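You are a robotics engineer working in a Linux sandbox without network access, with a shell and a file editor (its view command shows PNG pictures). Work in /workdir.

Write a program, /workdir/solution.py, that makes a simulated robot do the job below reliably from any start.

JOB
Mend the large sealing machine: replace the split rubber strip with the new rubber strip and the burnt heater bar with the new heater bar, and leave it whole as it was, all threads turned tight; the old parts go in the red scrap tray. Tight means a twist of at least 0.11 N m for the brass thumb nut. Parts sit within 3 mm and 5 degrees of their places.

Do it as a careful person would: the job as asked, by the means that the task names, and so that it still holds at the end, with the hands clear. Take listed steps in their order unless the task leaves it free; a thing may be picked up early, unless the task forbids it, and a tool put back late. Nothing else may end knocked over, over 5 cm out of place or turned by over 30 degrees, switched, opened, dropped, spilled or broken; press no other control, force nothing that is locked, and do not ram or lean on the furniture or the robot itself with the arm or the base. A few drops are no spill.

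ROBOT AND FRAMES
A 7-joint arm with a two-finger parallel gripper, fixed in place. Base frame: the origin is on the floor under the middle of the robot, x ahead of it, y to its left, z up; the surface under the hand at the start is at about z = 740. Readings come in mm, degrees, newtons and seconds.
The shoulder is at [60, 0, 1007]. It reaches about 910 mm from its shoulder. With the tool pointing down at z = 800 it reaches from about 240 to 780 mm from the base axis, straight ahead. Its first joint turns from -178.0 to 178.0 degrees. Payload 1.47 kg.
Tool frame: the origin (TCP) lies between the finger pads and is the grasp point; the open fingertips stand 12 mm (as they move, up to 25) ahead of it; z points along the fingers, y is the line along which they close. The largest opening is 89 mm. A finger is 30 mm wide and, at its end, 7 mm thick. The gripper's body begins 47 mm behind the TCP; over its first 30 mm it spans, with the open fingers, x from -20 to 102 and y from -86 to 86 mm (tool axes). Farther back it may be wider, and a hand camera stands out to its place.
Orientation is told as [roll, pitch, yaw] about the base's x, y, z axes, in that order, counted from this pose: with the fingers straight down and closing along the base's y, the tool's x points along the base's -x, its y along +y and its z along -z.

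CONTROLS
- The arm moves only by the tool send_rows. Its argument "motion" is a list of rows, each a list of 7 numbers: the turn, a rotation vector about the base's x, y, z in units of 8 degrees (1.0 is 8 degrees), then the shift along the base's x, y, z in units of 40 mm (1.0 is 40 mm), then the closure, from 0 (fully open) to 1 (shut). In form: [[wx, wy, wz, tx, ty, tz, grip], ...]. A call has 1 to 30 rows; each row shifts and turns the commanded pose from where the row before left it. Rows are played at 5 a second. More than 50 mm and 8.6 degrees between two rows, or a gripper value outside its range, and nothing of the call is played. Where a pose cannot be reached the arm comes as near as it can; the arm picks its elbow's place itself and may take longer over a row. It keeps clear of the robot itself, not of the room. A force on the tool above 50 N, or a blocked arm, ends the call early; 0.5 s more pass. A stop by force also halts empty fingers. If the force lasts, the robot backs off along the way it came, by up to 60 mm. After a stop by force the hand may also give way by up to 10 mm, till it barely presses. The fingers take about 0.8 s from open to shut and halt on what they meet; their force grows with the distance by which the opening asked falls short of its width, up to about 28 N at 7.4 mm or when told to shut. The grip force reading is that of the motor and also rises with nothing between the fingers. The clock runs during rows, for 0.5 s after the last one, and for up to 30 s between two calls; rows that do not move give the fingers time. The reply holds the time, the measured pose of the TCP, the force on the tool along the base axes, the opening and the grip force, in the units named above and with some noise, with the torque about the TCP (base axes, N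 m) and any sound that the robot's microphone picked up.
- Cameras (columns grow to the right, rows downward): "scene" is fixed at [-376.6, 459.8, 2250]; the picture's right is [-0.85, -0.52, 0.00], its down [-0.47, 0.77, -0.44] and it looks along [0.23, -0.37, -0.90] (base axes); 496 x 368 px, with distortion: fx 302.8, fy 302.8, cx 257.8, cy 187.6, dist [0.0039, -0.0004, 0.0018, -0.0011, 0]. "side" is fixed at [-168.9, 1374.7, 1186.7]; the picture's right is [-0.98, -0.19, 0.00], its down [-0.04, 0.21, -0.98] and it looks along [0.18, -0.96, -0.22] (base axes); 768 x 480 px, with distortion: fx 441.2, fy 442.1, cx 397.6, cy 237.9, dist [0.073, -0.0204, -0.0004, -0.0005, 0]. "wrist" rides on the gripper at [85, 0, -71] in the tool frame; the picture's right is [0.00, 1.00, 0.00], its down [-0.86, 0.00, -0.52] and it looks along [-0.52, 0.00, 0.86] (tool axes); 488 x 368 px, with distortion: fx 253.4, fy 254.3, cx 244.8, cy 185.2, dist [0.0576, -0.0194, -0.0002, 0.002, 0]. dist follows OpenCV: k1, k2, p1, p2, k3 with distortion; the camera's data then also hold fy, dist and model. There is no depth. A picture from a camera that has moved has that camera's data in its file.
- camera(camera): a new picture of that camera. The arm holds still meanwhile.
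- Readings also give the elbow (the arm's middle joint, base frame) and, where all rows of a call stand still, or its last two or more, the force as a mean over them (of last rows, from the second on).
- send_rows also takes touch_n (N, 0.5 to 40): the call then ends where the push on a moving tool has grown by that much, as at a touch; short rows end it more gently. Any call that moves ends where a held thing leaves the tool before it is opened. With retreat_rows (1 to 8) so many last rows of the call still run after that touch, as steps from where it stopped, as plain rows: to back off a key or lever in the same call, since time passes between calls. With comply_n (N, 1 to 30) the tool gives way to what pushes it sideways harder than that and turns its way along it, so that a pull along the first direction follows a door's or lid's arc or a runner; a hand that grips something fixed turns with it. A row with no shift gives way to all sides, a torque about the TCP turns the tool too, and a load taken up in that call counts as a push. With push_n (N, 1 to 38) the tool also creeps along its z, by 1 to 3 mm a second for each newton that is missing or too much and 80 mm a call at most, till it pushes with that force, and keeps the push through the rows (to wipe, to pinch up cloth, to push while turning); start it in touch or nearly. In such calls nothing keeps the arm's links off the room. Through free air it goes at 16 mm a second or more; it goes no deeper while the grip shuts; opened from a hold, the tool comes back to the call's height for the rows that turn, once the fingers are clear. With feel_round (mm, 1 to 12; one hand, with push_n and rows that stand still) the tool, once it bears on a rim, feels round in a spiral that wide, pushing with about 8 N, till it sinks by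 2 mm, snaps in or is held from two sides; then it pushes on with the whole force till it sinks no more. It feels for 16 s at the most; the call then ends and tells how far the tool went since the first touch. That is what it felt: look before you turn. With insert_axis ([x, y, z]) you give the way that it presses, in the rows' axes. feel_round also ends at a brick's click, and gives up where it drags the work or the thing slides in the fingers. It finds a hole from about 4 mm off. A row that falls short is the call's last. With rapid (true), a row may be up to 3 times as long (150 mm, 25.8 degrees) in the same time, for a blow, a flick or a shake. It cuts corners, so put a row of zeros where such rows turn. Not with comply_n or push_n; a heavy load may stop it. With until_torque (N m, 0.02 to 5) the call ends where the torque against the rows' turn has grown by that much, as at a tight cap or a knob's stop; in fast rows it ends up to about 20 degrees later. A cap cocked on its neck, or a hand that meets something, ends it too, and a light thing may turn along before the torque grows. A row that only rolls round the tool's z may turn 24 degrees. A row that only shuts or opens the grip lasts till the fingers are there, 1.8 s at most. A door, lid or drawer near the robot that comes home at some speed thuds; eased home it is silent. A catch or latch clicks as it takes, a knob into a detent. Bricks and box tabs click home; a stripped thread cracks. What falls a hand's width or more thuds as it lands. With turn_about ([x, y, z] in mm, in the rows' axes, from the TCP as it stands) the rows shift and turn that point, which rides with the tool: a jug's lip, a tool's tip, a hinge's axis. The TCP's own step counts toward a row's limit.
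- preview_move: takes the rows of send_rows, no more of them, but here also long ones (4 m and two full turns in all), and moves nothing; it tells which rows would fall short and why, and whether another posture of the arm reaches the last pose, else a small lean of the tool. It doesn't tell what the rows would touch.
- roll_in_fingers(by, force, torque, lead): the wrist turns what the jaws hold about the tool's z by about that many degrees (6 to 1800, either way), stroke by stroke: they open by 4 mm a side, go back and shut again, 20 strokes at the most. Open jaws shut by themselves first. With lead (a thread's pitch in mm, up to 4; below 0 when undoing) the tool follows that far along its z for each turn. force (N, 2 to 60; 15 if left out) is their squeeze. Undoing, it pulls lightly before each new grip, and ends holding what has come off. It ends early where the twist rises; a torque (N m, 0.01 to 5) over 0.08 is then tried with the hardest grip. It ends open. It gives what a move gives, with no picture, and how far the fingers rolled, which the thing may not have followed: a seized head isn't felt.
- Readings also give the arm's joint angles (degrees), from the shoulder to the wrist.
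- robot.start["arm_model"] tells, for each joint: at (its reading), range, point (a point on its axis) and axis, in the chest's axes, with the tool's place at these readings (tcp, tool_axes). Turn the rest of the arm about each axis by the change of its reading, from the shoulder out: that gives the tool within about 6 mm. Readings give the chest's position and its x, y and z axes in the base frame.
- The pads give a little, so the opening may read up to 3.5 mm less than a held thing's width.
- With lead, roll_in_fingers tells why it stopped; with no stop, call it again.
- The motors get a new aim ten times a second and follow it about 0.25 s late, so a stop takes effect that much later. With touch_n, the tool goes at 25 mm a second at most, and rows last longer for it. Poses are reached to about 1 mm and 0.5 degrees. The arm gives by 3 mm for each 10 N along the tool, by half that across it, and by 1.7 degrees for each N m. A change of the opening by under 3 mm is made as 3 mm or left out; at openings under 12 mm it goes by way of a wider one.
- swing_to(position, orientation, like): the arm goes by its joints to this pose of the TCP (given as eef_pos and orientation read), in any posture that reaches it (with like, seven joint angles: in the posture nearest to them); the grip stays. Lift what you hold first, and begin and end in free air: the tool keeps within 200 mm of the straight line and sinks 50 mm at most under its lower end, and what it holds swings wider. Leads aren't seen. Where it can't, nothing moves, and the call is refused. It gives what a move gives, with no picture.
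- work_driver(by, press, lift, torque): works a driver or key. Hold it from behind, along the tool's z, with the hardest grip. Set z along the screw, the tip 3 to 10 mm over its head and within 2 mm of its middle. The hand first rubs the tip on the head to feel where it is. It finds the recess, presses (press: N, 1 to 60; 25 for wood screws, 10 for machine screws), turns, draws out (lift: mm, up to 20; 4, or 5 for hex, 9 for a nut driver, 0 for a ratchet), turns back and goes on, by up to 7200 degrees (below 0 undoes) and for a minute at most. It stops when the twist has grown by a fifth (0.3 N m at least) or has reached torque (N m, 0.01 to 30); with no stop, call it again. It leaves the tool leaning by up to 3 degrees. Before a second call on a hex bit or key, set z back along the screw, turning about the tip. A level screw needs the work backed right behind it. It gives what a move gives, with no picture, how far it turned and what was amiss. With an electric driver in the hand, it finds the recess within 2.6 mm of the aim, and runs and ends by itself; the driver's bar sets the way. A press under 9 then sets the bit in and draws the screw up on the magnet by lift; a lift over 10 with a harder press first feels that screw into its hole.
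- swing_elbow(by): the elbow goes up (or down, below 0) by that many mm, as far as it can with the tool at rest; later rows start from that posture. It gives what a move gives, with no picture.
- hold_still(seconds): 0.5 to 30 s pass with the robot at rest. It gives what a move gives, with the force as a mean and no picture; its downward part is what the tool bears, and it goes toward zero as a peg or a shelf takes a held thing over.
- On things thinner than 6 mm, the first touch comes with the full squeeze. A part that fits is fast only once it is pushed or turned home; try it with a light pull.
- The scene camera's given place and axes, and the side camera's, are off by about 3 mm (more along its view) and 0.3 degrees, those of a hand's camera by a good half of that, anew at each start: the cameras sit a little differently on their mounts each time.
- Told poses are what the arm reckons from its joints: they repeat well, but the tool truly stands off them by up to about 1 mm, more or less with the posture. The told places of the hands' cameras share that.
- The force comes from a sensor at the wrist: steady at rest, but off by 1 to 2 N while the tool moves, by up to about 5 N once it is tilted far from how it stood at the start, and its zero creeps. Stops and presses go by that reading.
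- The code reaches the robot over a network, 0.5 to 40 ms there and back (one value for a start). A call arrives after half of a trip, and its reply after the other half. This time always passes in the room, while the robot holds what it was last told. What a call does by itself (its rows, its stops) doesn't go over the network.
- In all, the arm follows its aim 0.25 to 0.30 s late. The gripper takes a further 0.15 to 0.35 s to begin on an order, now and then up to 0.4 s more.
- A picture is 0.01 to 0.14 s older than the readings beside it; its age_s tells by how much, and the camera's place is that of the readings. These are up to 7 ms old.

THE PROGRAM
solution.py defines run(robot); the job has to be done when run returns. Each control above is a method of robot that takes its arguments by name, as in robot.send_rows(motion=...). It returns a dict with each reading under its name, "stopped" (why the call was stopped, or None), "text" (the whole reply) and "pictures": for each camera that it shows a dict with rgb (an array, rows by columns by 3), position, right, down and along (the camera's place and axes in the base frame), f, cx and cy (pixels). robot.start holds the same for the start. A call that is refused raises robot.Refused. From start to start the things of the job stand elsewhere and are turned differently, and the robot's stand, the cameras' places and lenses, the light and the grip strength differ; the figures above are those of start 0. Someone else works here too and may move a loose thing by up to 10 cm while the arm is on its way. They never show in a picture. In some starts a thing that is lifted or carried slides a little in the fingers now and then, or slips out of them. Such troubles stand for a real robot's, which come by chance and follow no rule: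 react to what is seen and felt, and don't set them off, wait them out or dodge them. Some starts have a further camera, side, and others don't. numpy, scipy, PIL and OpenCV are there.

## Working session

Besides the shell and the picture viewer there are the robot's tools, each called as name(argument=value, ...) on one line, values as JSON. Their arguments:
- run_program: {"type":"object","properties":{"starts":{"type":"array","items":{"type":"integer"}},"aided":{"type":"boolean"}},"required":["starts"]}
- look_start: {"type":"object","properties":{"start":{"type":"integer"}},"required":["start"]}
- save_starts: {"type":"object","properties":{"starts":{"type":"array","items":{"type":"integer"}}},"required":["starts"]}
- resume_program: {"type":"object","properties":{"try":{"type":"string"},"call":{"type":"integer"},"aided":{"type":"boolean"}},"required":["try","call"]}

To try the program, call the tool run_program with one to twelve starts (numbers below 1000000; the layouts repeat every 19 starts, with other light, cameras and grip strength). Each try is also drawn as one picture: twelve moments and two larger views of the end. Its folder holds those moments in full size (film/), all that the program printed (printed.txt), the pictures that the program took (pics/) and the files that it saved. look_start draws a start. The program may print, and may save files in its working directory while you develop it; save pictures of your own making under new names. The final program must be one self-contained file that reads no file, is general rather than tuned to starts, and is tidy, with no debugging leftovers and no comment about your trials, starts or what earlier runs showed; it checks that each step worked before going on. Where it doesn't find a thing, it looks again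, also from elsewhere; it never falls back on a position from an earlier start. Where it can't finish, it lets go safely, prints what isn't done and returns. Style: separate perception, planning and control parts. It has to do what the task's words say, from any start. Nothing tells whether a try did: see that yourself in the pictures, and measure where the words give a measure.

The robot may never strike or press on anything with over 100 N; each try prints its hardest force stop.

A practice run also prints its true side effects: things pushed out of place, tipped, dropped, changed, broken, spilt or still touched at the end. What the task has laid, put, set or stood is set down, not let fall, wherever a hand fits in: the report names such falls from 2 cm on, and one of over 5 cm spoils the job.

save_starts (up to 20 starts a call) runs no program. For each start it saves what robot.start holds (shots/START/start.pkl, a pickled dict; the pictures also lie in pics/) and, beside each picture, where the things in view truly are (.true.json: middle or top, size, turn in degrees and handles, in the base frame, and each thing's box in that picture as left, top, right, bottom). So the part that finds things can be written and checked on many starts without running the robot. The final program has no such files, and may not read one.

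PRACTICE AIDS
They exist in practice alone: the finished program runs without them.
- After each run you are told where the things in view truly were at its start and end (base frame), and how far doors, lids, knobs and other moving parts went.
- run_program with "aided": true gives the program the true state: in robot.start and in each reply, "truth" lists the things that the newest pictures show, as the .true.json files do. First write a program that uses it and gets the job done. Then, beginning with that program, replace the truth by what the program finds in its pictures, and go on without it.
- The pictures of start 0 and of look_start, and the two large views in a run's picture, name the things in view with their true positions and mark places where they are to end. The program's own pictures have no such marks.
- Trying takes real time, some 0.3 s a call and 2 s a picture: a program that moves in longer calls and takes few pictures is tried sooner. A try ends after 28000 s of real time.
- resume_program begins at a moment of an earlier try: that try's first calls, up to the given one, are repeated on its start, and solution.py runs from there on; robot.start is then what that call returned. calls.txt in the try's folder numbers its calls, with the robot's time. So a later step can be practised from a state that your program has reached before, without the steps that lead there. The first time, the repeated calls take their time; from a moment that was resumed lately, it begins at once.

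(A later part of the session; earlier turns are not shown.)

run_program(starts=[6,2,3], aided=true)

```text
start 6: the program ran to its end; ended at 1140 s after 582 calls; force stops 0; side effects: none; picture: runs/017_start6/film.png
truly, at the start (base frame, mm): large vacuum sealer middle [423.0, 254.0, 758.0], turned -98.0 degrees; new heater bar middle [606.0, 170.0, 746.0], turned -89.0 degrees; brass thumb nut middle [412.0, 379.0, 773.0], turned -98.0 degrees; brass thumb nut middle [378.0, 137.0, 773.0], turned -98.0 degrees; foam ring middle [437.0, 252.0, 768.0], turned -98.0 degrees; foam ring middle [512.0, 241.0, 768.0], turned -98.0 degrees; new rubber strip middle [666.0, 177.0, 747.0], turned -94.0 degrees; split rubber strip middle [554.0, 235.0, 767.0], turned -98.0 degrees; burnt heater bar middle [395.0, 258.0, 767.0], turned -98.0 degrees; scrap top [514.0, -85.0, 744.0], turned -100.0 degrees; red scrap tray middle [514.0, -85.0, 751.0], turned -100.0 degrees; large sealer lid middle [525.0, 239.0, 752.0], turned to 180.0 degrees (shut 0.0, open 180.0)
truly, at the end (base frame, mm): large vacuum sealer middle [423.0, 254.0, 758.0], turned -98.0 degrees; new heater bar middle [395.0, 258.0, 767.0], turned -98.0 degrees; brass thumb nut middle [454.0, 374.0, 773.0], turned -33.0 degrees; brass thumb nut middle [378.0, 137.0, 773.0], turned 45.0 degrees; foam ring middle [436.0, 252.0, 768.0], turned -98.0 degrees; foam ring middle [512.0, 241.0, 768.0], turned -98.0 degrees; new rubber strip middle [553.0, 235.0, 767.0], turned -98.0 degrees; split rubber strip middle [520.0, -51.0, 751.0], turned 169.0 degrees; burnt heater bar middle [511.0, -103.0, 750.0], turned 169.0 degrees; scrap top [514.0, -81.0, 744.0], turned -100.0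 degrees; large sealer lid middle [525.0, 239.0, 752.0], turned to 180.0 degrees (shut 0.0, open 180.0); white card box lid flap middle [463.0, 469.0, 741.0], turned to 0.0 degrees (shut 90.0, open 0.0); white card box right lid wing middle [372.0, 548.0, 741.0], turned to 0.0 degrees (shut 90.0, open 0.0); white card box lid middle [463.0, 550.0, 741.0], turned to 0.0 degrees (shut 90.0, open 0.0); white card box left lid wing middle [554.0, 548.0, 741.0], turned to 0.0 degrees (shut 90.0, open 0.0); red scrap tray middle [514.0, -81.0, 751.0], turned -100.0 degrees
truly, parts that move: large sealer lid turns from 0 (shut) to 180 (open) degrees: 180 at the start, 180 to 180 on the way, 180 at the end; white card box right lid wing turns from 90 (shut) to 0 (open) degrees: 0 at the start, 0 to 0 on the way, 0 at the end; white card box right back ear turns from 90 (shut) to 0 (open) degrees: 0 at the start, 0 to 0 on the way, 0 at the end; white card box lid flap turns from 90 (shut) to 0 (open) degrees: 0 at the start, 0 to 0 on the way, 0 at the end; white card box lid turns from 90 (shut) to 0 (open) degrees: 0 at the start, 0 to 0 on the way, 0 at the end; white card box left lid wing turns from 90 (shut) to 0 (open) degrees: 0 at the start, 0 to 0 on the way, 0 at the end; white card box back wall turns from 90 (shut) to 0 (open) degrees: -0 at the start, -0 to -0 on the way, -0 at the end
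the thumb nut was not seen at rest
the thumb nut was not seen at rest
the thumb nut was not seen at rest
the thumb nut was not seen at rest
the thumb nut was not seen at rest
Gave up, as the thumb nut was not seen at rest. Not done: put back the second nut; tighten the second nut.

start 2: the program ran to its end; ended at 626 s after 379 calls; force stops 0; side effects: none; picture: runs/017_start2/film.png
truly, at the start (base frame, mm): large vacuum sealer middle [333.0, 229.0, 758.0], turned -94.0 degrees; new heater bar middle [593.0, 154.0, 746.0], turned -89.0 degrees; brass thumb nut middle [314.0, 353.0, 773.0], turned -94.0 degrees; brass thumb nut middle [296.0, 109.0, 773.0], turned -94.0 degrees; foam ring middle [347.0, 228.0, 768.0], turned -94.0 degrees; foam ring middle [423.0, 223.0, 768.0], turned -94.0 degrees; new rubber strip middle [534.0, 214.0, 745.0], turned -84.0 degrees; split rubber strip middle [464.0, 220.0, 767.0], turned -94.0 degrees; burnt heater bar middle [305.0, 231.0, 767.0], turned -94.0 degrees; scrap top [443.0, -98.0, 744.0], turned -80.0 degrees; large sealer lid middle [436.0, 222.0, 752.0], turned to 180.0 degrees (shut 0.0, open 180.0); red scrap tray middle [443.0, -98.0, 751.0], turned -80.0 degrees; white card box lid flap middle [413.0, 419.0, 741.0], turned to 0.0 degrees (shut 90.0, open 0.0); leaflet middle [749.0, 158.0, 873.0], turned -87.0 degrees; white card box right lid wing middle [322.0, 498.0, 741.0], turned to 0.0 degrees (shut 90.0, open 0.0)
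truly, at the end (base frame, mm): large vacuum sealer middle [333.0, 229.0, 758.0], turned -94.0 degrees; new heater bar middle [593.0, 154.0, 746.0], turned -89.0 degrees; brass thumb nut middle [314.0, 353.0, 773.0], turned -94.0 degrees; brass thumb nut middle [296.0, 109.0, 773.0], turned -94.0 degrees; foam ring middle [347.0, 228.0, 768.0], turned -94.0 degrees; foam ring middle [423.0, 223.0, 768.0], turned -94.0 degrees; new rubber strip middle [351.0, 202.0, 779.0], turned -106.0 degrees; split rubber strip middle [440.0, -67.0, 751.0], turned -169.0 degrees; burnt heater bar middle [305.0, 231.0, 767.0], turned -94.0 degrees; scrap top [443.0, -96.0, 744.0], turned -80.0 degrees; large sealer lid middle [436.0, 222.0, 752.0], turned to 180.0 degrees (shut 0.0, open 180.0); leaflet middle [749.0, 158.0, 873.0], turned -87.0 degrees; white card box lid flap middle [413.0, 419.0, 741.0], turned to 0.0 degrees (shut 90.0, open 0.0); red scrap tray middle [443.0, -96.0, 751.0], turned -80.0 degrees; white card box lid middle [413.0, 500.0, 741.0], turned to 0.0 degrees (shut 90.0, open 0.0); white card box left lid wing middle [504.0, 498.0, 741.0], turned to 0.0 degrees (shut 90.0, open 0.0)
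truly, parts that move: large sealer lid turns from 0 (shut) to 180 (open) degrees: 180 at the start, 180 to 180 on the way, 180 at the end; white card box lid flap turns from 90 (shut) to 0 (open) degrees: 0 at the start, 0 to 0 on the way, 0 at the end; white card box right lid wing turns from 90 (shut) to 0 (open) degrees: 0 at the start, 0 to 0 on the way, 0 at the end; white card box right back ear turns from 90 (shut) to 0 (open) degrees: 0 at the start, 0 to 0 on the way, 0 at the end; white card box lid turns from 90 (shut) to 0 (open) degrees: 0 at the start, 0 to 0 on the way, 0 at the end; white card box right side turns from 90 (shut) to 0 (open) degrees: 0 at the start, 0 to 0 on the way, 0 at the end; white card box back wall turns from 90 (shut) to 0 (open) degrees: -0 at the start, -0 to -0 on the way, -0 at the end; white card box left lid wing turns from 90 (shut) to 0 (open) degrees: 0 at the start, 0 to 0 on the way, 0 at the end
the new strip slipped from the fingers
the new strip was not seen at rest
the new strip was not seen at rest
the new strip was not seen at rest
the new strip was not seen at rest
Gave up, as the new strip was not seen at rest. Not done: fit the new strip; undo the first nut; undo the second nut; take out the burnt bar; scrap the burnt bar; fit the new bar; put back the first nut; tighten the first nut; put back the second nut; tighten the second nut.

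start 3: the program ran to its end; ended at 1491 s after 899 calls; force stops 0; side effects: none; picture: runs/017_start3/film.png
truly, at the start (base frame, mm): large vacuum sealer middle [482.0, 327.0, 758.0], turned -96.0 degrees; new heater bar middle [574.0, 105.0, 746.0], turned 175.0 degrees; brass thumb nut middle [468.0, 452.0, 773.0], turned -96.0 degrees; brass thumb nut middle [441.0, 209.0, 773.0], turned -96.0 degrees; foam ring middle [496.0, 326.0, 768.0], turned -96.0 degrees; foam ring middle [572.0, 317.0, 768.0], turned -96.0 degrees; new rubber strip middle [764.0, 300.0, 745.0], turned -107.0 degrees; split rubber strip middle [613.0, 313.0, 767.0], turned -96.0 degrees; burnt heater bar middle [454.0, 330.0, 767.0], turned -96.0 degrees; scrap top [592.0, 10.0, 744.0], turned -92.0 degrees; white card box right lid wing middle [472.0, 598.0, 741.0], turned to 0.0 degrees (shut 90.0, open 0.0)
truly, at the end (base frame, mm): large vacuum sealer middle [482.0, 327.0, 758.0], turned -96.0 degrees; new heater bar middle [455.0, 331.0, 769.0], turned -96.0 degrees; brass thumb nut middle [509.0, 449.0, 773.0], turned -32.0 degrees; brass thumb nut middle [481.0, 202.0, 773.0], turned -101.0 degrees; foam ring middle [496.0, 326.0, 768.0], turned -96.0 degrees; foam ring middle [571.0, 318.0, 768.0], turned -96.0 degrees; new rubber strip middle [613.0, 313.0, 767.0], turned 84.0 degrees; split rubber strip middle [594.0, 45.0, 751.0], turned 179.0 degrees; burnt heater bar middle [593.0, -9.0, 750.0], turned 178.0 degrees; scrap top [592.0, 13.0, 744.0], turned -92.0 degrees; red scrap tray middle [592.0, 13.0, 751.0], turned -92.0 degrees
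truly, parts that move: white card box right lid wing turns from 90 (shut) to 0 (open) degrees: 0 at the start, 0 to 0 on the way, 0 at the end; large sealer lid turns from 0 (shut) to 180 (open) degrees: 180 at the start, 180 to 180 on the way, 180 at the end; white card box lid flap turns from 90 (shut) to 0 (open) degrees: 0 at the start, 0 to 0 on the way, 0 at the end; white card box lid turns from 90 (shut) to 0 (open) degrees: 0 at the start, 0 to 0 on the way, 0 at the end; white card box left lid wing turns from 90 (shut) to 0 (open) degrees: 0 at the start, 0 to 0 on the way, 0 at the end; white card box right back ear turns from 90 (shut) to 0 (open) degrees: 0 at the start, 0 to 0 on the way, 0 at the end; speaker volume knob turns from 0 (shut) to 270 (open) degrees: 0 at the start, 0 to 0 on the way, 0 at the end
something is in the fingers' way
the new bar does not lie home
the new heater bar was not seen at rest
the new heater bar was not seen at rest
the new heater bar was not seen at rest
the new heater bar was not seen at rest
Gave up, as the new heater bar was not seen at rest. Not done: fit the new bar; put back the first nut; tighten the first nut; put back the second nut; tighten the second nut.
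```

```bash
cd /workdir && awk '/> pry_out_strip/{f=1} f' runs/017_start6/log.txt | grep -v ' 2r d\[0.0 0.0 0.0\]' | grep -v ' view ' | cut -c1-200 | sed 's/^ *//' | head -150
```

```text
> pry_out_strip
> reach_into_machine split strip 24
. #40 25r d[148.4 -83.0 -4.0] t80 p 562.0 293.9 845.0 o -0.3 0.2 -97.9 F 0.4 0.0 0.5 T 0.00 0.05 0.00 w 23.9 q7 -36   
> machine_here
fit v13 n1 foot0 1.00 1.00 m0.15 z740.1 
< machine_here local -0.45 -0.05 0.00 -0.08
. #43 7r d[-8.3 -58.5 -41.9] t83 p 553.6 235.8 803.9 o 0.1 -0.1 -98.3 F 0.2 -0.1 0.6 T 0.01 0.02 -0.01 w 23.9 q7 -38   
. #44 2r d[-0.0 -0.3 -9.8] t84 p 553.3 235.3 793.5 o 0.1 -0.1 -98.3 F 0.3 -0.1 0.3 T 0.01 0.05 0.01 w 23.9 q7 -38   
. #45 6r d[0.0 0.0 -7.4] touch t85 p 553.2 235.2 788.9 o 0.1 -0.1 -98.3 F 0.5 0.0 1.1 T 0.00 0.07 0.01 w 23.9 q7 -38 stopped in row 6: the force on the tool chang  
. #47 1r d[0.0 0.0 0.0] turn_ t88 p 553.6 234.7 791.1 o 0.3 1.5 -98.1 F 0.0 -0.2 2.9 T -0.14 0.05 -0.01 w 11.2 q7 -39  {'heard': 'pop'} 
. #49 2r d[0.4 1.3 4.5] t90 p 553.2 235.8 794.0 o 0.3 0.0 -98.2 F 0.5 0.3 0.5 T -0.04 0.07 0.00 w 23.9 q7 -38   
. #50 7r d[0.0 0.0 -7.9] touch t92 p 553.3 235.4 789.2 o 0.3 0.0 -98.2 F 0.2 -0.4 1.1 T 0.06 0.04 0.00 w 23.9 q7 -38 stopped in row 6: the force on the tool chang  
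. #51 2r d[0.0 0.0 1.0] t93 p 553.3 235.6 790.0 o 0.3 0.0 -98.2 F 0.0 0.0 0.5 T 0.00 0.01 0.00 w 23.9 q7 -38   
. #53 7r d[0.0 0.0 12.0] touch t96 p 553.3 235.2 802.0 o 0.3 0.0 -98.2 F 0.6 -0.3 0.5 T 0.04 0.10 0.00 w 10.8 q7 -38   
> scrap split strip -30
. #54 30r d[-33.9 -289.2 19.9] t103 p 520.3 -53.8 821.8 o -0.1 -0.1 169.7 F 0.4 -0.1 0.5 T 0.01 0.05 0.00 w 10.8 q7 10   TRUE 520 -54 800 y170 t0 793 807
> follow
fit v14 n1 foot0 1.00 1.00 m0.02 z740.6 
fit v14 n1 foot0 1.00 1.00 m0.02 z740.6 
< follow 0.3 scrap tray 514.3 -83.3 740.6 y169.7 foot 0 TRUE 514 -85 751 y-100 t0 740 762
> set_down 20.8
. #58 3r d[-0.9 0.1 -25.3] t106 p 519.1 -53.7 796.3 o -0.1 0.0 169.3 F 0.3 0.0 0.4 T 0.00 0.05 -0.01 w 10.8 q7 12   TRUE 519 -54 775 y169 t0 768 782
. #59 19r d[0.0 0.0 -25.8] touch t111 p 519.0 -53.9 772.8 o -0.1 0.0 169.3 F 0.7 0.1 0.3 T -0.01 0.08 0.00 w 10.8 q7 13 stopped in row 19: the force on the tool chan  TRUE 519 -54 751 y169 t0 744 75
. #61 2r d[0.0 0.0 20.0] t113 p 519.3 -54.0 792.9 o -0.1 0.0 169.3 F 0.6 0.2 0.6 T -0.03 0.09 -0.01 w 20.7 q7 12   
> fit_strip
. #63 28r d[152.3 321.0 13.2] t121 p 670.9 267.6 805.7 o -0.2 -0.1 86.3 F 0.4 -0.1 0.6 T 0.00 0.06 -0.01 w 40.1 q7 124   
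> follow
fit v15 n1 foot0 1.00 1.00 m0.08 z740.0 
fit v15 n1 foot1 0.20 0.68 m3.15 z740.1 
fit v15 n1 foot-1 0.34 0.68 m2.98 z740.1 
fit v15 n1 foot2 1.00 0.82 m1.01 z740.0 
fit v15 n1 foot0 1.00 1.00 m0.08 z740.0 
fit v15 n1 foot1 0.20 0.68 m3.15 z740.1 
fit v15 n1 foot-1 0.34 0.68 m2.97 z740.1 
fit v15 n1 foot2 1.00 0.82 m1.01 z740.0 
< follow 0.4 new strip 665.7 177.0 740.0 y86.3 foot 0 TRUE 666 177 747 y-94 t0 740 754
. #66 30r d[-236.1 -15.4 11.2] t128 p 434.8 251.7 817.2 o 0.3 0.2 -109.2 F 0.5 -0.2 0.5 T 0.02 0.07 -0.01 w 40.1 q7 -25   
. #67 13r d[225.4 -164.9 -11.0] t132 p 660.1 86.5 805.6 o 0.1 0.1 -93.6 F 0.7 0.0 0.7 T 0.00 0.10 -0.01 w 40.1 q7 -62   
> follow
fit v16 n1 foot0 0.85 1.00 m0.51 z740.0 
fit v16 n1 foot1 0.80 0.50 m2.56 z740.0 
fit v16 n1 foot-1 0.80 0.68 m1.89 z740.0 
fit v16 n1 foot2 0.59 0.65 m1.97 z740.0 
fit v16 n2 foot0 0.97 1.00 m0.29 z739.8 
fit v16 n2 foot1 0.73 0.18 m4.35 z740.1 
fit v16 n2 foot-1 0.73 0.41 m3.36 z740.1 
fit v16 n2 foot2 0.88 0.59 m1.86 z739.8 
< follow 0.6 new strip 665.8 177.2 739.8 y86.4 foot 0 TRUE 666 177 747 y-94 t0 740 754
> pick new strip 23 7
. #71 8r d[7.2 113.7 10.0] t136 p 667.7 200.8 816.1 o 0.0 0.0 -93.6 F 0.6 0.4 0.6 T -0.06 0.08 -0.01 w 26.0 q7 -53   
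> follow
fit v17 n1 foot0 0.94 1.00 m0.57 z739.9 
fit v17 n1 foot1 0.71 0.48 m3.10 z739.8 
fit v17 n1 foot-1 0.71 0.43 m3.38 z739.8 
fit v17 n1 foot2 0.85 0.98 m0.93 z739.8 
fit v17 n3 foot0 0.97 1.00 m0.52 z739.7 
fit v17 n3 foot1 0.71 0.36 m3.72 z739.9 
fit v17 n3 foot-1 0.69 0.28 m3.97 z739.9 
fit v17 n3 foot2 0.95 0.87 m1.14 z739.7 
< follow 0.4 new strip 665.8 177.2 739.7 y86.3 foot 0 TRUE 666 177 747 y-94 t0 740 754
. #74 2r d[-0.5 -0.1 -0.2] t139 p 666.8 199.8 816.0 o 0.0 0.0 -93.6 F 0.7 -0.1 0.8 T 0.01 0.09 -0.01 w 26.0 q7 -53   
> follow
fit v18 n1 foot0 0.94 1.00 m0.37 z739.8 
fit v18 n1 foot1 0.64 0.53 m3.05 z739.8 
fit v18 n1 foot-1 0.64 0.45 m3.38 z739.8 
fit v18 n1 foot2 0.86 0.95 m0.75 z739.7 
fit v18 n4 foot0 0.97 0.98 m0.56 z739.8 
fit v18 n4 foot1 0.68 0.41 m3.55 z739.8 
fit v18 n4 foot-1 0.68 0.32 m3.89 z739.8 
fit v18 n4 foot2 0.96 0.91 m1.04 z739.6 
< follow 0.5 new strip 665.9 177.2 739.8 y86.3 foot 0 TRUE 666 177 747 y-94 t0 740 754
. #77 2r d[0.5 0.3 -32.2] t141 p 667.1 200.6 782.9 o 0.0 0.0 -93.6 F 0.3 0.2 0.3 T -0.03 0.05 -0.01 w 26.0 q7 -52   
. #78 9r d[0.0 0.0 -11.2] touch t143 p 667.1 200.7 772.9 o 0.0 0.0 -93.6 F 0.5 -0.1 0.5 T 0.02 0.08 0.00 w 26.0 q7 -52   
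. #80 3r d[0.0 0.0 12.0] t146 p 667.4 200.5 785.0 o 0.0 0.1 -93.6 F 0.7 0.0 0.0 T 0.01 0.10 0.00 w 10.8 q7 -52   TRUE 666 177 759 y-94 t0 752 766
> carry_over 8
. #81 11r d[-110.5 58.0 16.5] t149 p 556.6 258.8 801.2 o 0.1 -0.1 -98.3 F 0.7 0.1 0.2 T -0.01 0.10 0.00 w 10.8 q7 -36   TRUE 553 235 775 y-98 t0 768 782
> line_up 7
fit v19 n1 foot0 0.98 0.84 m0.93 z767.5 held -22.50 -0.02 33.87 pitch 0.29 yaw 0.04 was -23.52 -0.00 33.35
> machine_here
fit v19 n1 foot0 1.00 1.00 m0.07 z740.1 
< machine_here local -0.63 -0.22 -0.00 -0.19
. #84 2r d[-0.0 -1.1 -0.3] t151 p 557.4 257.8 801.3 o 0.1 -0.1 -98.3 F 0.7 0.1 0.2 T -0.01 0.09 0.00 w 10.8 q7 -36   TRUE 554 234 775 y-98 t0 768 782
. #85 4r d[-0.7 -0.2 -0.3] t152 p 556.5 257.2 800.9 o -0.3 0.3 -98.3 F 0.5 0.0 0.1 T 0.00 0.07 0.00 w 10.8 q7 -37   TRUE 553 234 775 y-98 t0 767 782
. #86 4r d[0.2 0.4 0.1] t154 p 556.3 257.4 800.4 o 0.1 -0.1 -98.3 F 0.6 -0.4 0.3 T 0.06 0.08 0.00 w 10.8 q7 -36   TRUE 553 234 774 y-98 t0 767 782
. #87 4r d[0.4 0.2 0.6] t155 p 556.3 257.7 801.4 o 0.1 -0.1 -98.3 F 0.8 0.2 0.4 T -0.03 0.12 -0.01 w 10.8 q7 -36   TRUE 553 234 775 y-98 t0 768 783
. #88 10r d[0.0 0.0 -8.4] touch t157 p 556.5 258.2 795.5 o 0.1 0.0 -98.2 F 1.3 1.0 0.4 T 0.06 0.12 0.01 w 10.8 q7 -36 stopped in row 8: the force on the tool chang  TRUE 553 235 770 y-98 t0 762 777
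. #89 2r d[0.0 0.0 -2.0] t158 p 556.7 258.3 794.5 o 0.1 -0.1 -98.3 F 1.0 0.5 0.2 T 0.08 0.10 0.01 w 10.8 q7 -36   TRUE 554 235 768 y-98 t0 761 776
. #90 2r d[0.0 0.0 -2.0] t159 p 556.9 258.4 794.3 o 0.1 0.0 -98.2 F -0.3 -0.6 3.9 T 0.07 0.14 0.05 w 10.8 q7 -36   TRUE 554 235 768 y-98 t0 761 775
. #91 2r d[0.0 0.0 -2.0] t160 p 557.3 258.4 793.8 o 0.0 0.0 -98.1 F -0.5 -0.3 7.1 T -0.03 0.21 0.03 w 10.8 q7 -36   TRUE 554 235 768 y-98 t0 761 775
. #92 2r d[0.0 0.0 -2.0] t161 p 557.4 258.5 793.8 o 0.0 0.0 -98.1 F -1.6 -0.9 9.0 T -0.05 0.22 0.02 w 10.8 q7 -36   TRUE 554 235 768 y-98 t0 761 775
. #93 2r d[0.0 0.0 -2.0] t162 p 557.4 258.7 793.6 o 0.1 -0.1 -98.1 F -3.1 -1.8 12.3 T -0.09 0.25 0.04 w 10.8 q7 -36   TRUE 554 235 768 y-98 t0 760 775
. #94 2r d[0.0 0.0 -2.0] t163 p 557.1 258.6 792.8 o 0.0 -0.1 -98.1 F -5.1 -1.8 14.9 T -0.13 0.28 -0.01 w 10.8 q7 -36  {'heard': 'snap'} TRUE 554 235 767 y-98 t0 760 774
. #95 2r d[0.0 0.0 8.3] t164 p 557.0 258.6 792.9 o 0.0 0.0 -98.1 F -0.8 1.7 2.7 T 0.00 0.04 0.02 w 10.8 q7 -36   TRUE 554 235 767 y-98 t0 760 774
> push_home new strip 10
. #97 2r d[0.0 0.0 18.8] t167 p 556.4 257.3 810.9 o 0.0 0.0 -98.1 F 0.7 -0.2 0.6 T 0.02 0.09 0.00 w 23.9 q7 -37   
. #99 7r d[8.4 57.0 -5.5] t170 p 565.1 315.0 805.5 o 0.1 0.0 -98.1 F 0.5 -0.1 0.5 T 0.01 0.07 0.00 w 0.0 q7 -33   
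. #100 8r d[0.0 0.0 -10.1] touch t172 p 564.8 314.6 798.0 o 0.0 0.0 -98.1 F 0.6 0.3 0.9 T -0.03 0.08 -0.01 w 0.0 q7 -32 stopped in row 7: the force on the tool chang  
. #101 2r d[0.0 0.0 -2.0] t173 p 564.9 314.6 797.8 o 0.1 0.0 -98.1 F -0.6 -0.6 3.8 T -0.06 0.10 -0.01 w 0.0 q7 -32   
. #102 2r d[0.0 0.0 -2.0] t174 p 565.0 314.6 797.5 o 0.1 -0.1 -98.1 F -1.9 -2.0 7.2 T -0.07 0.15 -0.02 w 0.0 q7 -32   
. #103 2r d[0.0 0.0 -2.0] t175 p 565.0 314.6 797.5 o 0.1 -0.1 -98.1 F -3.1 -2.7 9.6 T -0.06 0.17 -0.02 w 0.0 q7 -32   
. #104 2r d[0.0 0.0 -2.0] t176 p 565.0 314.6 797.5 o 0.1 -0.1 -98.1 F -4.9 -4.3 13.1 T -0.09 0.22 -0.01 w 0.0 q7 -32   
. #105 2r d[0.0 0.0 6.5] t177 p 564.9 314.6 797.9 o 0.0 0.0 -98.1 F -0.6 -0.8 3.4 T -0.02 0.10 -0.01 w 0.0 q7 -32   
. #106 2r d[-0.1 -0.2 10.5] t178 p 564.8 314.4 806.9 o 0.1 0.0 -98.1 F 0.6 -0.1 0.5 T 0.02 0.08 0.00 w 0.0 q7 -33   
. #107 9r d[-22.5 -158.4 -1.7] t180 p 542.1 156.1 805.1 o -0.2 0.2 -98.0 F 0.3 -0.1 0.4 T 0.01 0.04 0.00 w 0.0 q7 -49   
. #108 8r d[0.0 0.0 -9.9] touch t182 p 542.2 155.9 798.0 o -0.1 0.2 -98.0 F 0.4 0.0 1.1 T 0.01 0.07 -0.01 w 0.0 q7 -48 stopped in row 8: the force on the tool chang  
. #109 2r d[0.0 0.0 -2.0] t183 p 542.3 155.9 797.6 o -0.1 0.2 -98.0 F -0.7 -0.6 3.9 T 0.01 0.09 0.00 w 0.0 q7 -48   
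. #110 2r d[0.0 0.0 -2.0] t184 p 542.4 155.9 797.5 o -0.1 0.1 -98.0 F -2.2 -1.1 7.1 T 0.00 0.13 -0.01 w 0.0 q7 -48   
. #111 2r d[0.0 0.0 -2.0] t185 p 542.4 155.9 797.5 o -0.1 0.1 -98.0 F -4.3 -1.9 11.4 T -0.01 0.20 -0.01 w 0.0 q7 -48   
. #112 2r d[0.0 0.0 4.5] t186 p 542.3 155.9 797.8 o -0.2 0.2 -98.0 F -1.1 -0.5 3.9 T 0.01 0.07 -0.01 w 0.0 q7 -48   
. #113 2r d[0.0 0.1 10.4] t187 p 542.3 155.8 806.7 o -0.1 0.2 -98.0 F 0.7 0.0 0.3 T 0.01 0.10 -0.01 w 0.0 q7 -49   
. #114 2r d[0.0 0.2 1.5] t188 p 542.2 156.3 808.1 o 0.2 -0.2 -98.0 F 0.7 0.1 0.5 T -0.01 0.10 -0.01 w 0.0 q7 -48   
> undo_nut 1
> look_at_stud 1
. #116 25r d[-164.2 -19.4 21.9] t196 p 378.4 136.4 830.6 o -0.1 0.0 171.7 F 0.3 -0.1 0.6 T 0.02 0.05 -0.01 w 28.9 q7 13   
> machine_here
fit v20 n1 foot0 1.00 1.00 m0.11 z740.1 
< machine_here local -0.03 0.06 -0.00 -0.03
. #120 23r d[-0.3 0.6 -16.3] t203 p 378.4 137.2 813.8 o 0.0 -0.1 63.4 F 0.4 0.0 0.9 T 0.01 0.06 0.00 w 28.9 q7 106   
. #121 2r d[-0.4 -0.2 0.5] t204 p 377.3 136.5 814.7 o 0.0 -0.1 63.4 F 0.4 -0.3 0.6 T 0.05 0.05 -0.01 w 28.9 q7 106   
. #122 10r d[0.0 0.0 -12.4] touch t206 p 377.7 136.8 801.6 o 0.0 -0.1 63.4 F 0.5 0.0 0.3 T -0.01 0.07 0.00 w 28.9 q7 106   
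. #123 2r d[0.3 0.2 0.7] t207 p 378.0 137.0 802.6 o 0.3 0.4 62.9 F 0.7 -0.5 0.5 T 0.08 0.10 -0.01 w 28.9 q7 107   
. #125 13r d[0.0 0.0 0.5] t212 p 377.8 137.0 803.2 o 0.2 0.3 -16.9 F 0.3 -0.2 0.6 T 0.01 0.06 0.01 w 20.7 q7 -146   
. #126 6r d[0.0 0.0 5.0] touch t213 p 377.8 137.0 803.2 o 0.2 0.3 -17.0 F 0.3 -0.4 0.8 T 0.06 0.06 0.01 w 20.7 q7 -146 stopped in row 3: the force on the tool chang  
. #128 13r d[0.0 0.0 0.0] t218 p 377.9 137.0 802.9 o 0.1 0.3 63.1 F 0.4 -0.3 0.6 T 0.05 0.05 0.01 w 29.6 q7 109   
. #130 13r d[0.0 0.0 0.5] t222 p 377.7 137.1 803.4 o 0.0 0.5 -16.8 F 0.1 -0.6 0.6 T 0.05 0.06 0.02 w 20.7 q7 -145   
. #131 6r d[0.0 0.0 5.0] touch t224 p 377.7 137.1 803.4 o 0.0 0.4 -16.9 F 0.6 -0.4 0.3 T 0.06 0.11 -0.01 w 20.7 q7 -145 stopped in row 3: the force on the tool chang  
. #133 13r d[0.0 0.0 0.0] t228 p 378.2 137.4 803.5 o -0.2 0.3 63.4 F 0.2 0.2 0.4 T -0.03 0.03 0.00 w 29.6 q7 121   
. #134 2r d[-0.2 -0.4 -1.2] t229 p 377.4 136.7 802.5 o 0.3 0.0 63.5 F 0.6 -0.3 0.5 T 0.05 0.09 0.00 w 29.6 q7 121   
. #136 13r d[0.0 0.0 0.5] t234 p 377.4 137.0 803.1 o 0.3 0.1 -16.2 F -1.8 1.4 4.7 T 0.07 0.11 -0.01 w 20.7 q7 -145   
. #137 6r d[0.0 0.0 5.0] touch t235 p 377.4 137.1 803.1 o 0.3 0.1 -16.6 F 0.2 -0.1 1.2 T 0.02 0.05 -0.01 w 20.7 q7 -145 stopped in row 3: the force on the tool chang  
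. #139 13r d[0.0 0.0 0.0] t240 p 377.9 137.2 803.2 o 0.2 -0.1 63.1 F 0.2 -0.1 0.5 T 0.01 0.04 0.00 w 29.6 q7 129   
. #140 2r d[0.1 -0.2 -0.9] t241 p 378.1 136.5 801.9 o 0.2 -0.1 63.2 F 0.4 -0.2 0.6 T 0.04 0.06 0.00 w 29.6 q7 129   
. #142 13r d[0.0 0.0 0.5] t246 p 377.4 137.0 802.6 o 0.1 0.1 -16.4 F -1.5 2.0 1.5 T 0.16 0.09 -0.02 w 20.7 q7 -144   
. #143 6r d[0.0 0.0 5.0] touch t247 p 377.4 137.0 802.6 o 0.1 0.1 -16.3 F 0.3 0.2 0.9 T 0.03 0.03 0.01 w 20.7 q7 -144 stopped in row 3: the force on the tool chang  
. #145 13r d[0.0 0.0 0.0] t251 p 378.0 136.5 802.3 o 0.1 0.0 62.8 F 0.3 -0.2 0.5 T 0.03 0.03 -0.01 w 29.6 q7 132   
. #147 13r d[0.0 0.0 0.5] t256 p 377.4 136.9 802.6 o 0.2 0.1 -16.6 F -1.9 2.2 1.3 T 0.09 -0.04 -0.01 w 20.7 q7 -143   
. #148 6r d[0.0 0.0 5.0] touch t257 p 377.4 136.9 802.6 o 0.2 0.1 -16.8 F 0.2 0.5 0.4 T 0.07 0.00 0.02 w 20.7 q7 -143 stopped in row 3: the force on the tool chang  
. #150 13r d[0.0 0.0 0.0] t262 p 377.8 136.7 802.9 o 0.1 0.0 63.1 F 0.2 -0.3 0.5 T 0.04 0.02 0.00 w 29.6 q7 135   
. #151 2r d[0.2 0.3 -0.6] t263 p 377.8 136.9 802.1 o 0.1 0.0 63.2 F -0.1 -0.2 0.3 T 0.03 -0.02 0.00 w 29.6 q7 135   
. #153 13r d[0.0 0.0 0.5] t268 p 377.3 137.3 802.6 o 0.0 0.3 -16.2 F -3.3 1.3 2.1 T 0.05 0.06 -0.01 w 20.7 q7 -143   
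. #154 6r d[0.0 0.0 5.0] touch t269 p 377.3 137.3 802.6 o 0.0 0.3 -16.1 F -0.3 0.4 0.5 T 0.03 0.01 0.01 w 20.7 q7 -143 stopped in row 4: the force on the tool chang  
. #156 13r d[0.0 0.0 0.0] t273 p 378.4 137.2 802.5 o -0.1 0.2 63.4 F 0.1 -0.3 0.4 T 0.03 0.00 0.00 w 28.9 q7 136   
. #158 13r d[0.0 0.0 0.5] t278 p 378.0 137.2 802.9 o -0.1 0.1 -16.7 F -0.4 -0.1 0.5 T 0.01 -0.02 0.01 w 20.7 q7 -141   
. #159 6r d[0.0 0.0 5.0] touch t279 p 378.0 137.2 802.9 o -0.1 0.1 -16.8 F -0.1 -0.2 0.5 T 0.00 0.01 0.01 w 20.7 q7 -141 stopped in row 3: the force on the tool chang  
. #161 13r d[0.0 0.0 0.0] t284 p 378.1 136.7 802.6 o -0.1 0.0 63.6 F 0.4 -0.1 0.3 T 0.01 0.05 0.00 w 28.9 q7 136   
. #163 13r d[0.0 0.0 0.5] t288 p 378.0 137.1 802.9 o -0.1 0.2 -16.6 F -0.5 0.1 0.4 T 0.01 0.01 0.00 w 20.7 q7 -141   
. #164 6r d[0.0 0.0 5.0] touch t290 p 378.2 136.9 808.1 o -0.1 0.2 -16.7 F -0.1 -0.1 0.0 T 0.01 0.00 -0.01 w 20.7 q7 -141   
. #165 6r d[0.0 0.0 10.0] touch t292 p 378.0 136.7 817.9 o -0.1 0.2 -16.7 F 0.0 -0.2 0.0 T 0.01 0.01 -0.01 w 20.7 q7 -142   TRUE 378 137 793 y-18 t0 783 802
> set_down 27
. #166 21r d[41.3 -7.6 2.0] t297 p 419.5 129.0 820.5 o 0.1 -0.3 -98.1 F 0.0 -0.2 0.2 T 0.03 -0.01 -0.01 w 20.7 q7 -62   TRUE 420 129 795 y-99 t0 786 805
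```

```bash
cd /workdir && ls && ls runs | tail -8 && cat build.sh && cat src/a_head.py src/b_things.py
```

```text
__pycache__
build.sh
dev
pics
runs
shots
solution.py
src
start0
016_start24
016_start25
016_start26
016_start27
016_start28
017_start2
017_start3
017_start6
#!/bin/bash
# build.sh [dev]: joins the sources into solution.py
cd /workdir; cat src/[a-f]_*.py > solution.py
[ "$1" = dev ] && cat dev/hook.py >> solution.py
python -m py_compile solution.py && wc -l solution.py
"""Mends the large sealing machine: a new rubber strip, a new heater bar, the old ones scrapped.

All lengths are in mm and all angles in degrees, in the base frame unless told otherwise.
"""
from dataclasses import dataclass, field, replace

import cv2
import numpy as np
from scipy.spatial.transform import Rotation

# ---------------------------------------------------------------- geometry

UP = np.array([0.0, 0.0, 1.0])
STILL = np.zeros(3)
DOWNWARD = np.diag([-1.0, 1.0, -1.0])
SHOULDER = np.array([60.0, 0.0, 1007.0])
TABLE = 740.0
FULL_OPENING = 88.8
FINGERTIP = 25.0


def unit(yaw):
    return np.array([np.cos(np.radians(yaw)), np.sin(np.radians(yaw)), 0.0])


def at(point, z):
    return np.array([point[0], point[1], z], float)


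def heading(vector):
    return np.degrees(np.arctan2(vector[1], vector[0]))


def azimuth(point):
    return heading(point - SHOULDER)


def span(a, b):
    """Horizontal distance."""
    return np.hypot(a[0] - b[0], a[1] - b[1])


def wrap(angle, period=360.0):
    return (angle + period / 2) % period - period / 2


def turn(vector):
    return Rotation.from_rotvec(vector, degrees=True).as_matrix()


def tip_length(opening):
    """How far the fingertips stand ahead of the TCP."""
    return np.interp(opening, [0, 12, 20, 30, 40, 60, 88.8], [24.2, 24.9, 25.2, 24.8, 24.1, 21.0, 12.2])


@dataclass(frozen=True)
class Pose:
    """A frame. A thing's frame lies on its underside: u runs along it, v across it and w up."""

    origin: np.ndarray
    axes: np.ndarray

    @staticmethod
    def flat(origin, yaw):
        return Pose(np.array(origin, float), turn(UP * yaw))

    @property
    def yaw(self):
        return heading(self.axes[:, 0])

    def point(self, u, v=0.0, w=0.0):
        return self.origin + self.axes @ np.array([u, v, w])

    def place(self, points):
        return points @ self.axes.T + self.origin

    def local(self, points):
        return (points - self.origin) @ self.axes

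    def moved(self, u=0.0, v=0.0, w=0.0, roll=0.0, pitch=0.0, yaw=0.0):
        """Shifted and turned in its own axes."""
        return Pose(self.point(u, v, w), self.axes @ turn([roll, pitch, yaw]))

    def raised(self, by):
        return Pose(self.origin + UP * by, self.axes)

    def at_height(self, z):
        return Pose(at(self.origin, z), self.axes)

    def within(self, frame):
        return Pose(frame.local(self.origin), frame.axes.T @ self.axes)

    def carried(self, frame):
        return Pose(frame.place(self.origin), frame.axes @ self.axes)

    def gap(self, other, length):
        """The larger horizontal distance between the ends of a thing that long in the two poses."""
        return max(span(self.point(u), other.point(u)) for u in (-length / 2, length / 2))


ORIGIN = Pose(STILL, np.eye(3))


# ---------------------------------------------------------------- the things

# The machine's frame lies midway between the studs; its v points to the open lid.
MACHINE_LENGTH, MACHINE_V, HINGE_V = 306.0, (-23.0, 183.0), 80.0
DECK = 24.0
RING_V = (42.0, 118.0)
RING_SIZE, RING_POCKET = (219.7, 30.0, 10.0), (220.6, 30.5)
GROOVE_V, GROOVE_FLOOR = 160.0, 20.0
RECESS_FLOOR = 21.0
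STUD_U, STUD_TOP = 122.0, 36.0

STRIP_SIZE = (210.0, 10.8, 14.0)
CROWN_RADIUS, FOOT_RADIUS = 3.3, 1.2
BAR_SIZE = (266.0, 13.8, 13.0)
BAR_BODY, TAB_HEIGHT = 210.0, 3.0
NUT_SIZE, NUT_HEAD, NUT_PITCH = (20.6, 20.6, 18.0), 10.0, 0.7
TRAY_SIZE, TRAY_BASE, TRAY_FLOOR = (307.5, 107.5, 22.0), (304.0, 104.0), 4.0


@dataclass(frozen=True)
class Outline:
    """A convex solid whose silhouette shows as a fall of one tone from inside to outside."""

    corners: np.ndarray
    tone: str
    sign: float = 1.0
    where: object = None


@dataclass(frozen=True)
class Shape:
    """How a thing is known: by its outlines, and from afar by patches of colour at one height.

    foot tells where its underside points: 0 down, 1 or -1 along v or against it, 2 up.
    """

    size: tuple
    outlines: tuple
    patches: tuple
    patch_height: float
    symmetry: float = 180.0
    foot: int = 0

    def box(self, margin=0.0):
        length, width, height = self.size
        return block((-length / 2 - margin, length / 2 + margin), (-width / 2 - margin, width / 2 + margin),
                     (-margin, height + margin))

    def rolled(self, foot):
        """The same thing lying with its underside that way."""
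        length, width, height = self.size
        size = (length, height, width) if foot % 2 else self.size
        outlines = [replace(o, corners=(o.corners - UP * height / 2) @ turn([-90 * foot, 0, 0]) + UP * size[2] / 2)
                    for o in self.outlines]
        return replace(self, size=size, outlines=tuple(outlines), foot=foot)


def block(u, v, w):
    return np.array([[a, b, c] for a in u for b in v for c in w], float)


def rectangle(size, v, w):
    return block((-size[0] / 2, size[0] / 2), (v - size[1] / 2, v + size[1] / 2), (w,))


def both_ends(colour, u0, u1, v0, v1):
    return (colour, u0, u1, v0, v1), (colour, -u1, -u0, v0, v1)


def both_sides(colour, u0, u1, v0, v1):
    return (colour, u0, u1, v0, v1), (colour, u0, u1, -v1, -v0)


def nut_outline(u, top):
    """The knurled head, without the collar under it."""
    corners = np.array([[u, 0, w] + NUT_SIZE[0] / 2 * unit(a) for a in range(0, 360, 10) for w in (top - NUT_HEAD, top)])
    return Outline(corners, "yellow", 1, lambda p: p[:, 2] > top - 8)


def machine_shape(with_nuts):
    outlines = [Outline(np.vstack([rectangle(RING_SIZE, v, DECK + RING_SIZE[2]), rectangle(RING_POCKET, v, DECK)]),
                        "light", -1, lambda p, v=v: (abs(p[:, 0]) < 95) | (abs(p[:, 1] - v) < 7))
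                for v in RING_V]
    if with_nuts:
        outlines += [nut_outline(u, DECK + NUT_SIZE[2]) for u in (STUD_U, -STUD_U)]
    patches = (("dark", -100, 100, 27, 57), ("dark", -100, 100, 103, 133), ("white", -60, 60, 62, 74),
               ("white", -100, 100, 139, 150), *both_ends("white", 118, 143, 25, 65),
               *both_ends("white", 118, 143, 100, 175), *both_ends("not white", 112, 132, -6, 6))
    return Shape((MACHINE_LENGTH, MACHINE_V[1] - MACHINE_V[0], DECK), tuple(outlines), patches, DECK + 4, 360.0)


def strip_shape(colour, tone):
    length, width, height = STRIP_SIZE
    profile = [(side * (width / 2 - r + r * np.cos(a)), height / 2 + top * (height / 2 - r + r * np.sin(a)))
               for top, r in ((1, CROWN_RADIUS), (-1, FOOT_RADIUS)) for side in (1, -1)
               for a in np.linspace(0, np.pi / 2, 5)]
    corners = np.array([[u, v, w] for u in (-length / 2, length / 2) for v, w in profile])
    patches = (*both_ends(colour, 0, 60, -3, 3), *both_ends(colour, 60, 102, -3, 3),
               *both_sides("not " + colour, -95, 95, 13, 19), *both_ends("not " + colour, 112, 126, -4, 4),
               *both_ends("not brass", 110, 130, -4, 4))
    return Shape(STRIP_SIZE, (Outline(corners, tone, -1),), patches, height / 2)


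def bar_shape(colour, tone, sign):
    length, width, height = BAR_SIZE
    half = BAR_BODY / 2
    outlines = [Outline(rectangle((BAR_BODY, width), 0, height), tone, sign)]
    outlines += [Outline(block((end * half, end * length / 2), (-width / 2, width / 2), (0, TAB_HEIGHT)),
                         "yellow", 1, lambda p: abs(p[:, 0]) > half + 6) for end in (1, -1)]
    patches = (*both_ends("brass", 112, 131, -4, 4), *both_ends(colour, 0, 98, -4, 4),
               *both_ends("not brass", 0, 95, -4, 4), *both_ends("not brass", 140, 150, -4, 4),
               ("not brass", 110, 134, 13, 19), ("not brass", -134, -110, -19, -13))
    return Shape(BAR_SIZE, tuple(outlines), patches, height / 2)


def tray_shape():
    length, width, height = TRAY_SIZE
    outline = Outline(np.vstack([rectangle(TRAY_SIZE, 0, height - 1), rectangle(TRAY_BASE, 0, 1)]), "red", 1,
                      lambda p: (abs(p[:, 0]) < length / 2 - 18) | (abs(p[:, 1]) < width / 2 - 18))
    patches = (*both_ends("red", 0, 110, -50, 50), *both_ends("red", 110, 150, -45, 45),
               *both_sides("not red", -140, 140, 62, 72), *both_ends("not red", 162, 172, -45, 45))
    return Shape(TRAY_SIZE, (outline,), patches, height / 2)


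def nut_shape():
    patches = (("brass", -6, 6, -6, 6), *both_ends("not brass", 19, 25, -10, 10),
               *both_sides("not brass", -10, 10, 19, 25))
    return Shape(NUT_SIZE, (nut_outline(0, NUT_SIZE[2]),), patches, 13.0, 3.0)


MACHINE, WHOLE_MACHINE = machine_shape(False), machine_shape(True)
NEW_STRIP, OLD_STRIP = strip_shape("dark", "light"), strip_shape("grey", "warm")
NEW_BAR, OLD_BAR = bar_shape("not dark", "blue", 1), bar_shape("dark", "light", -1)
TRAY, NUT = tray_shape(), nut_shape()
```

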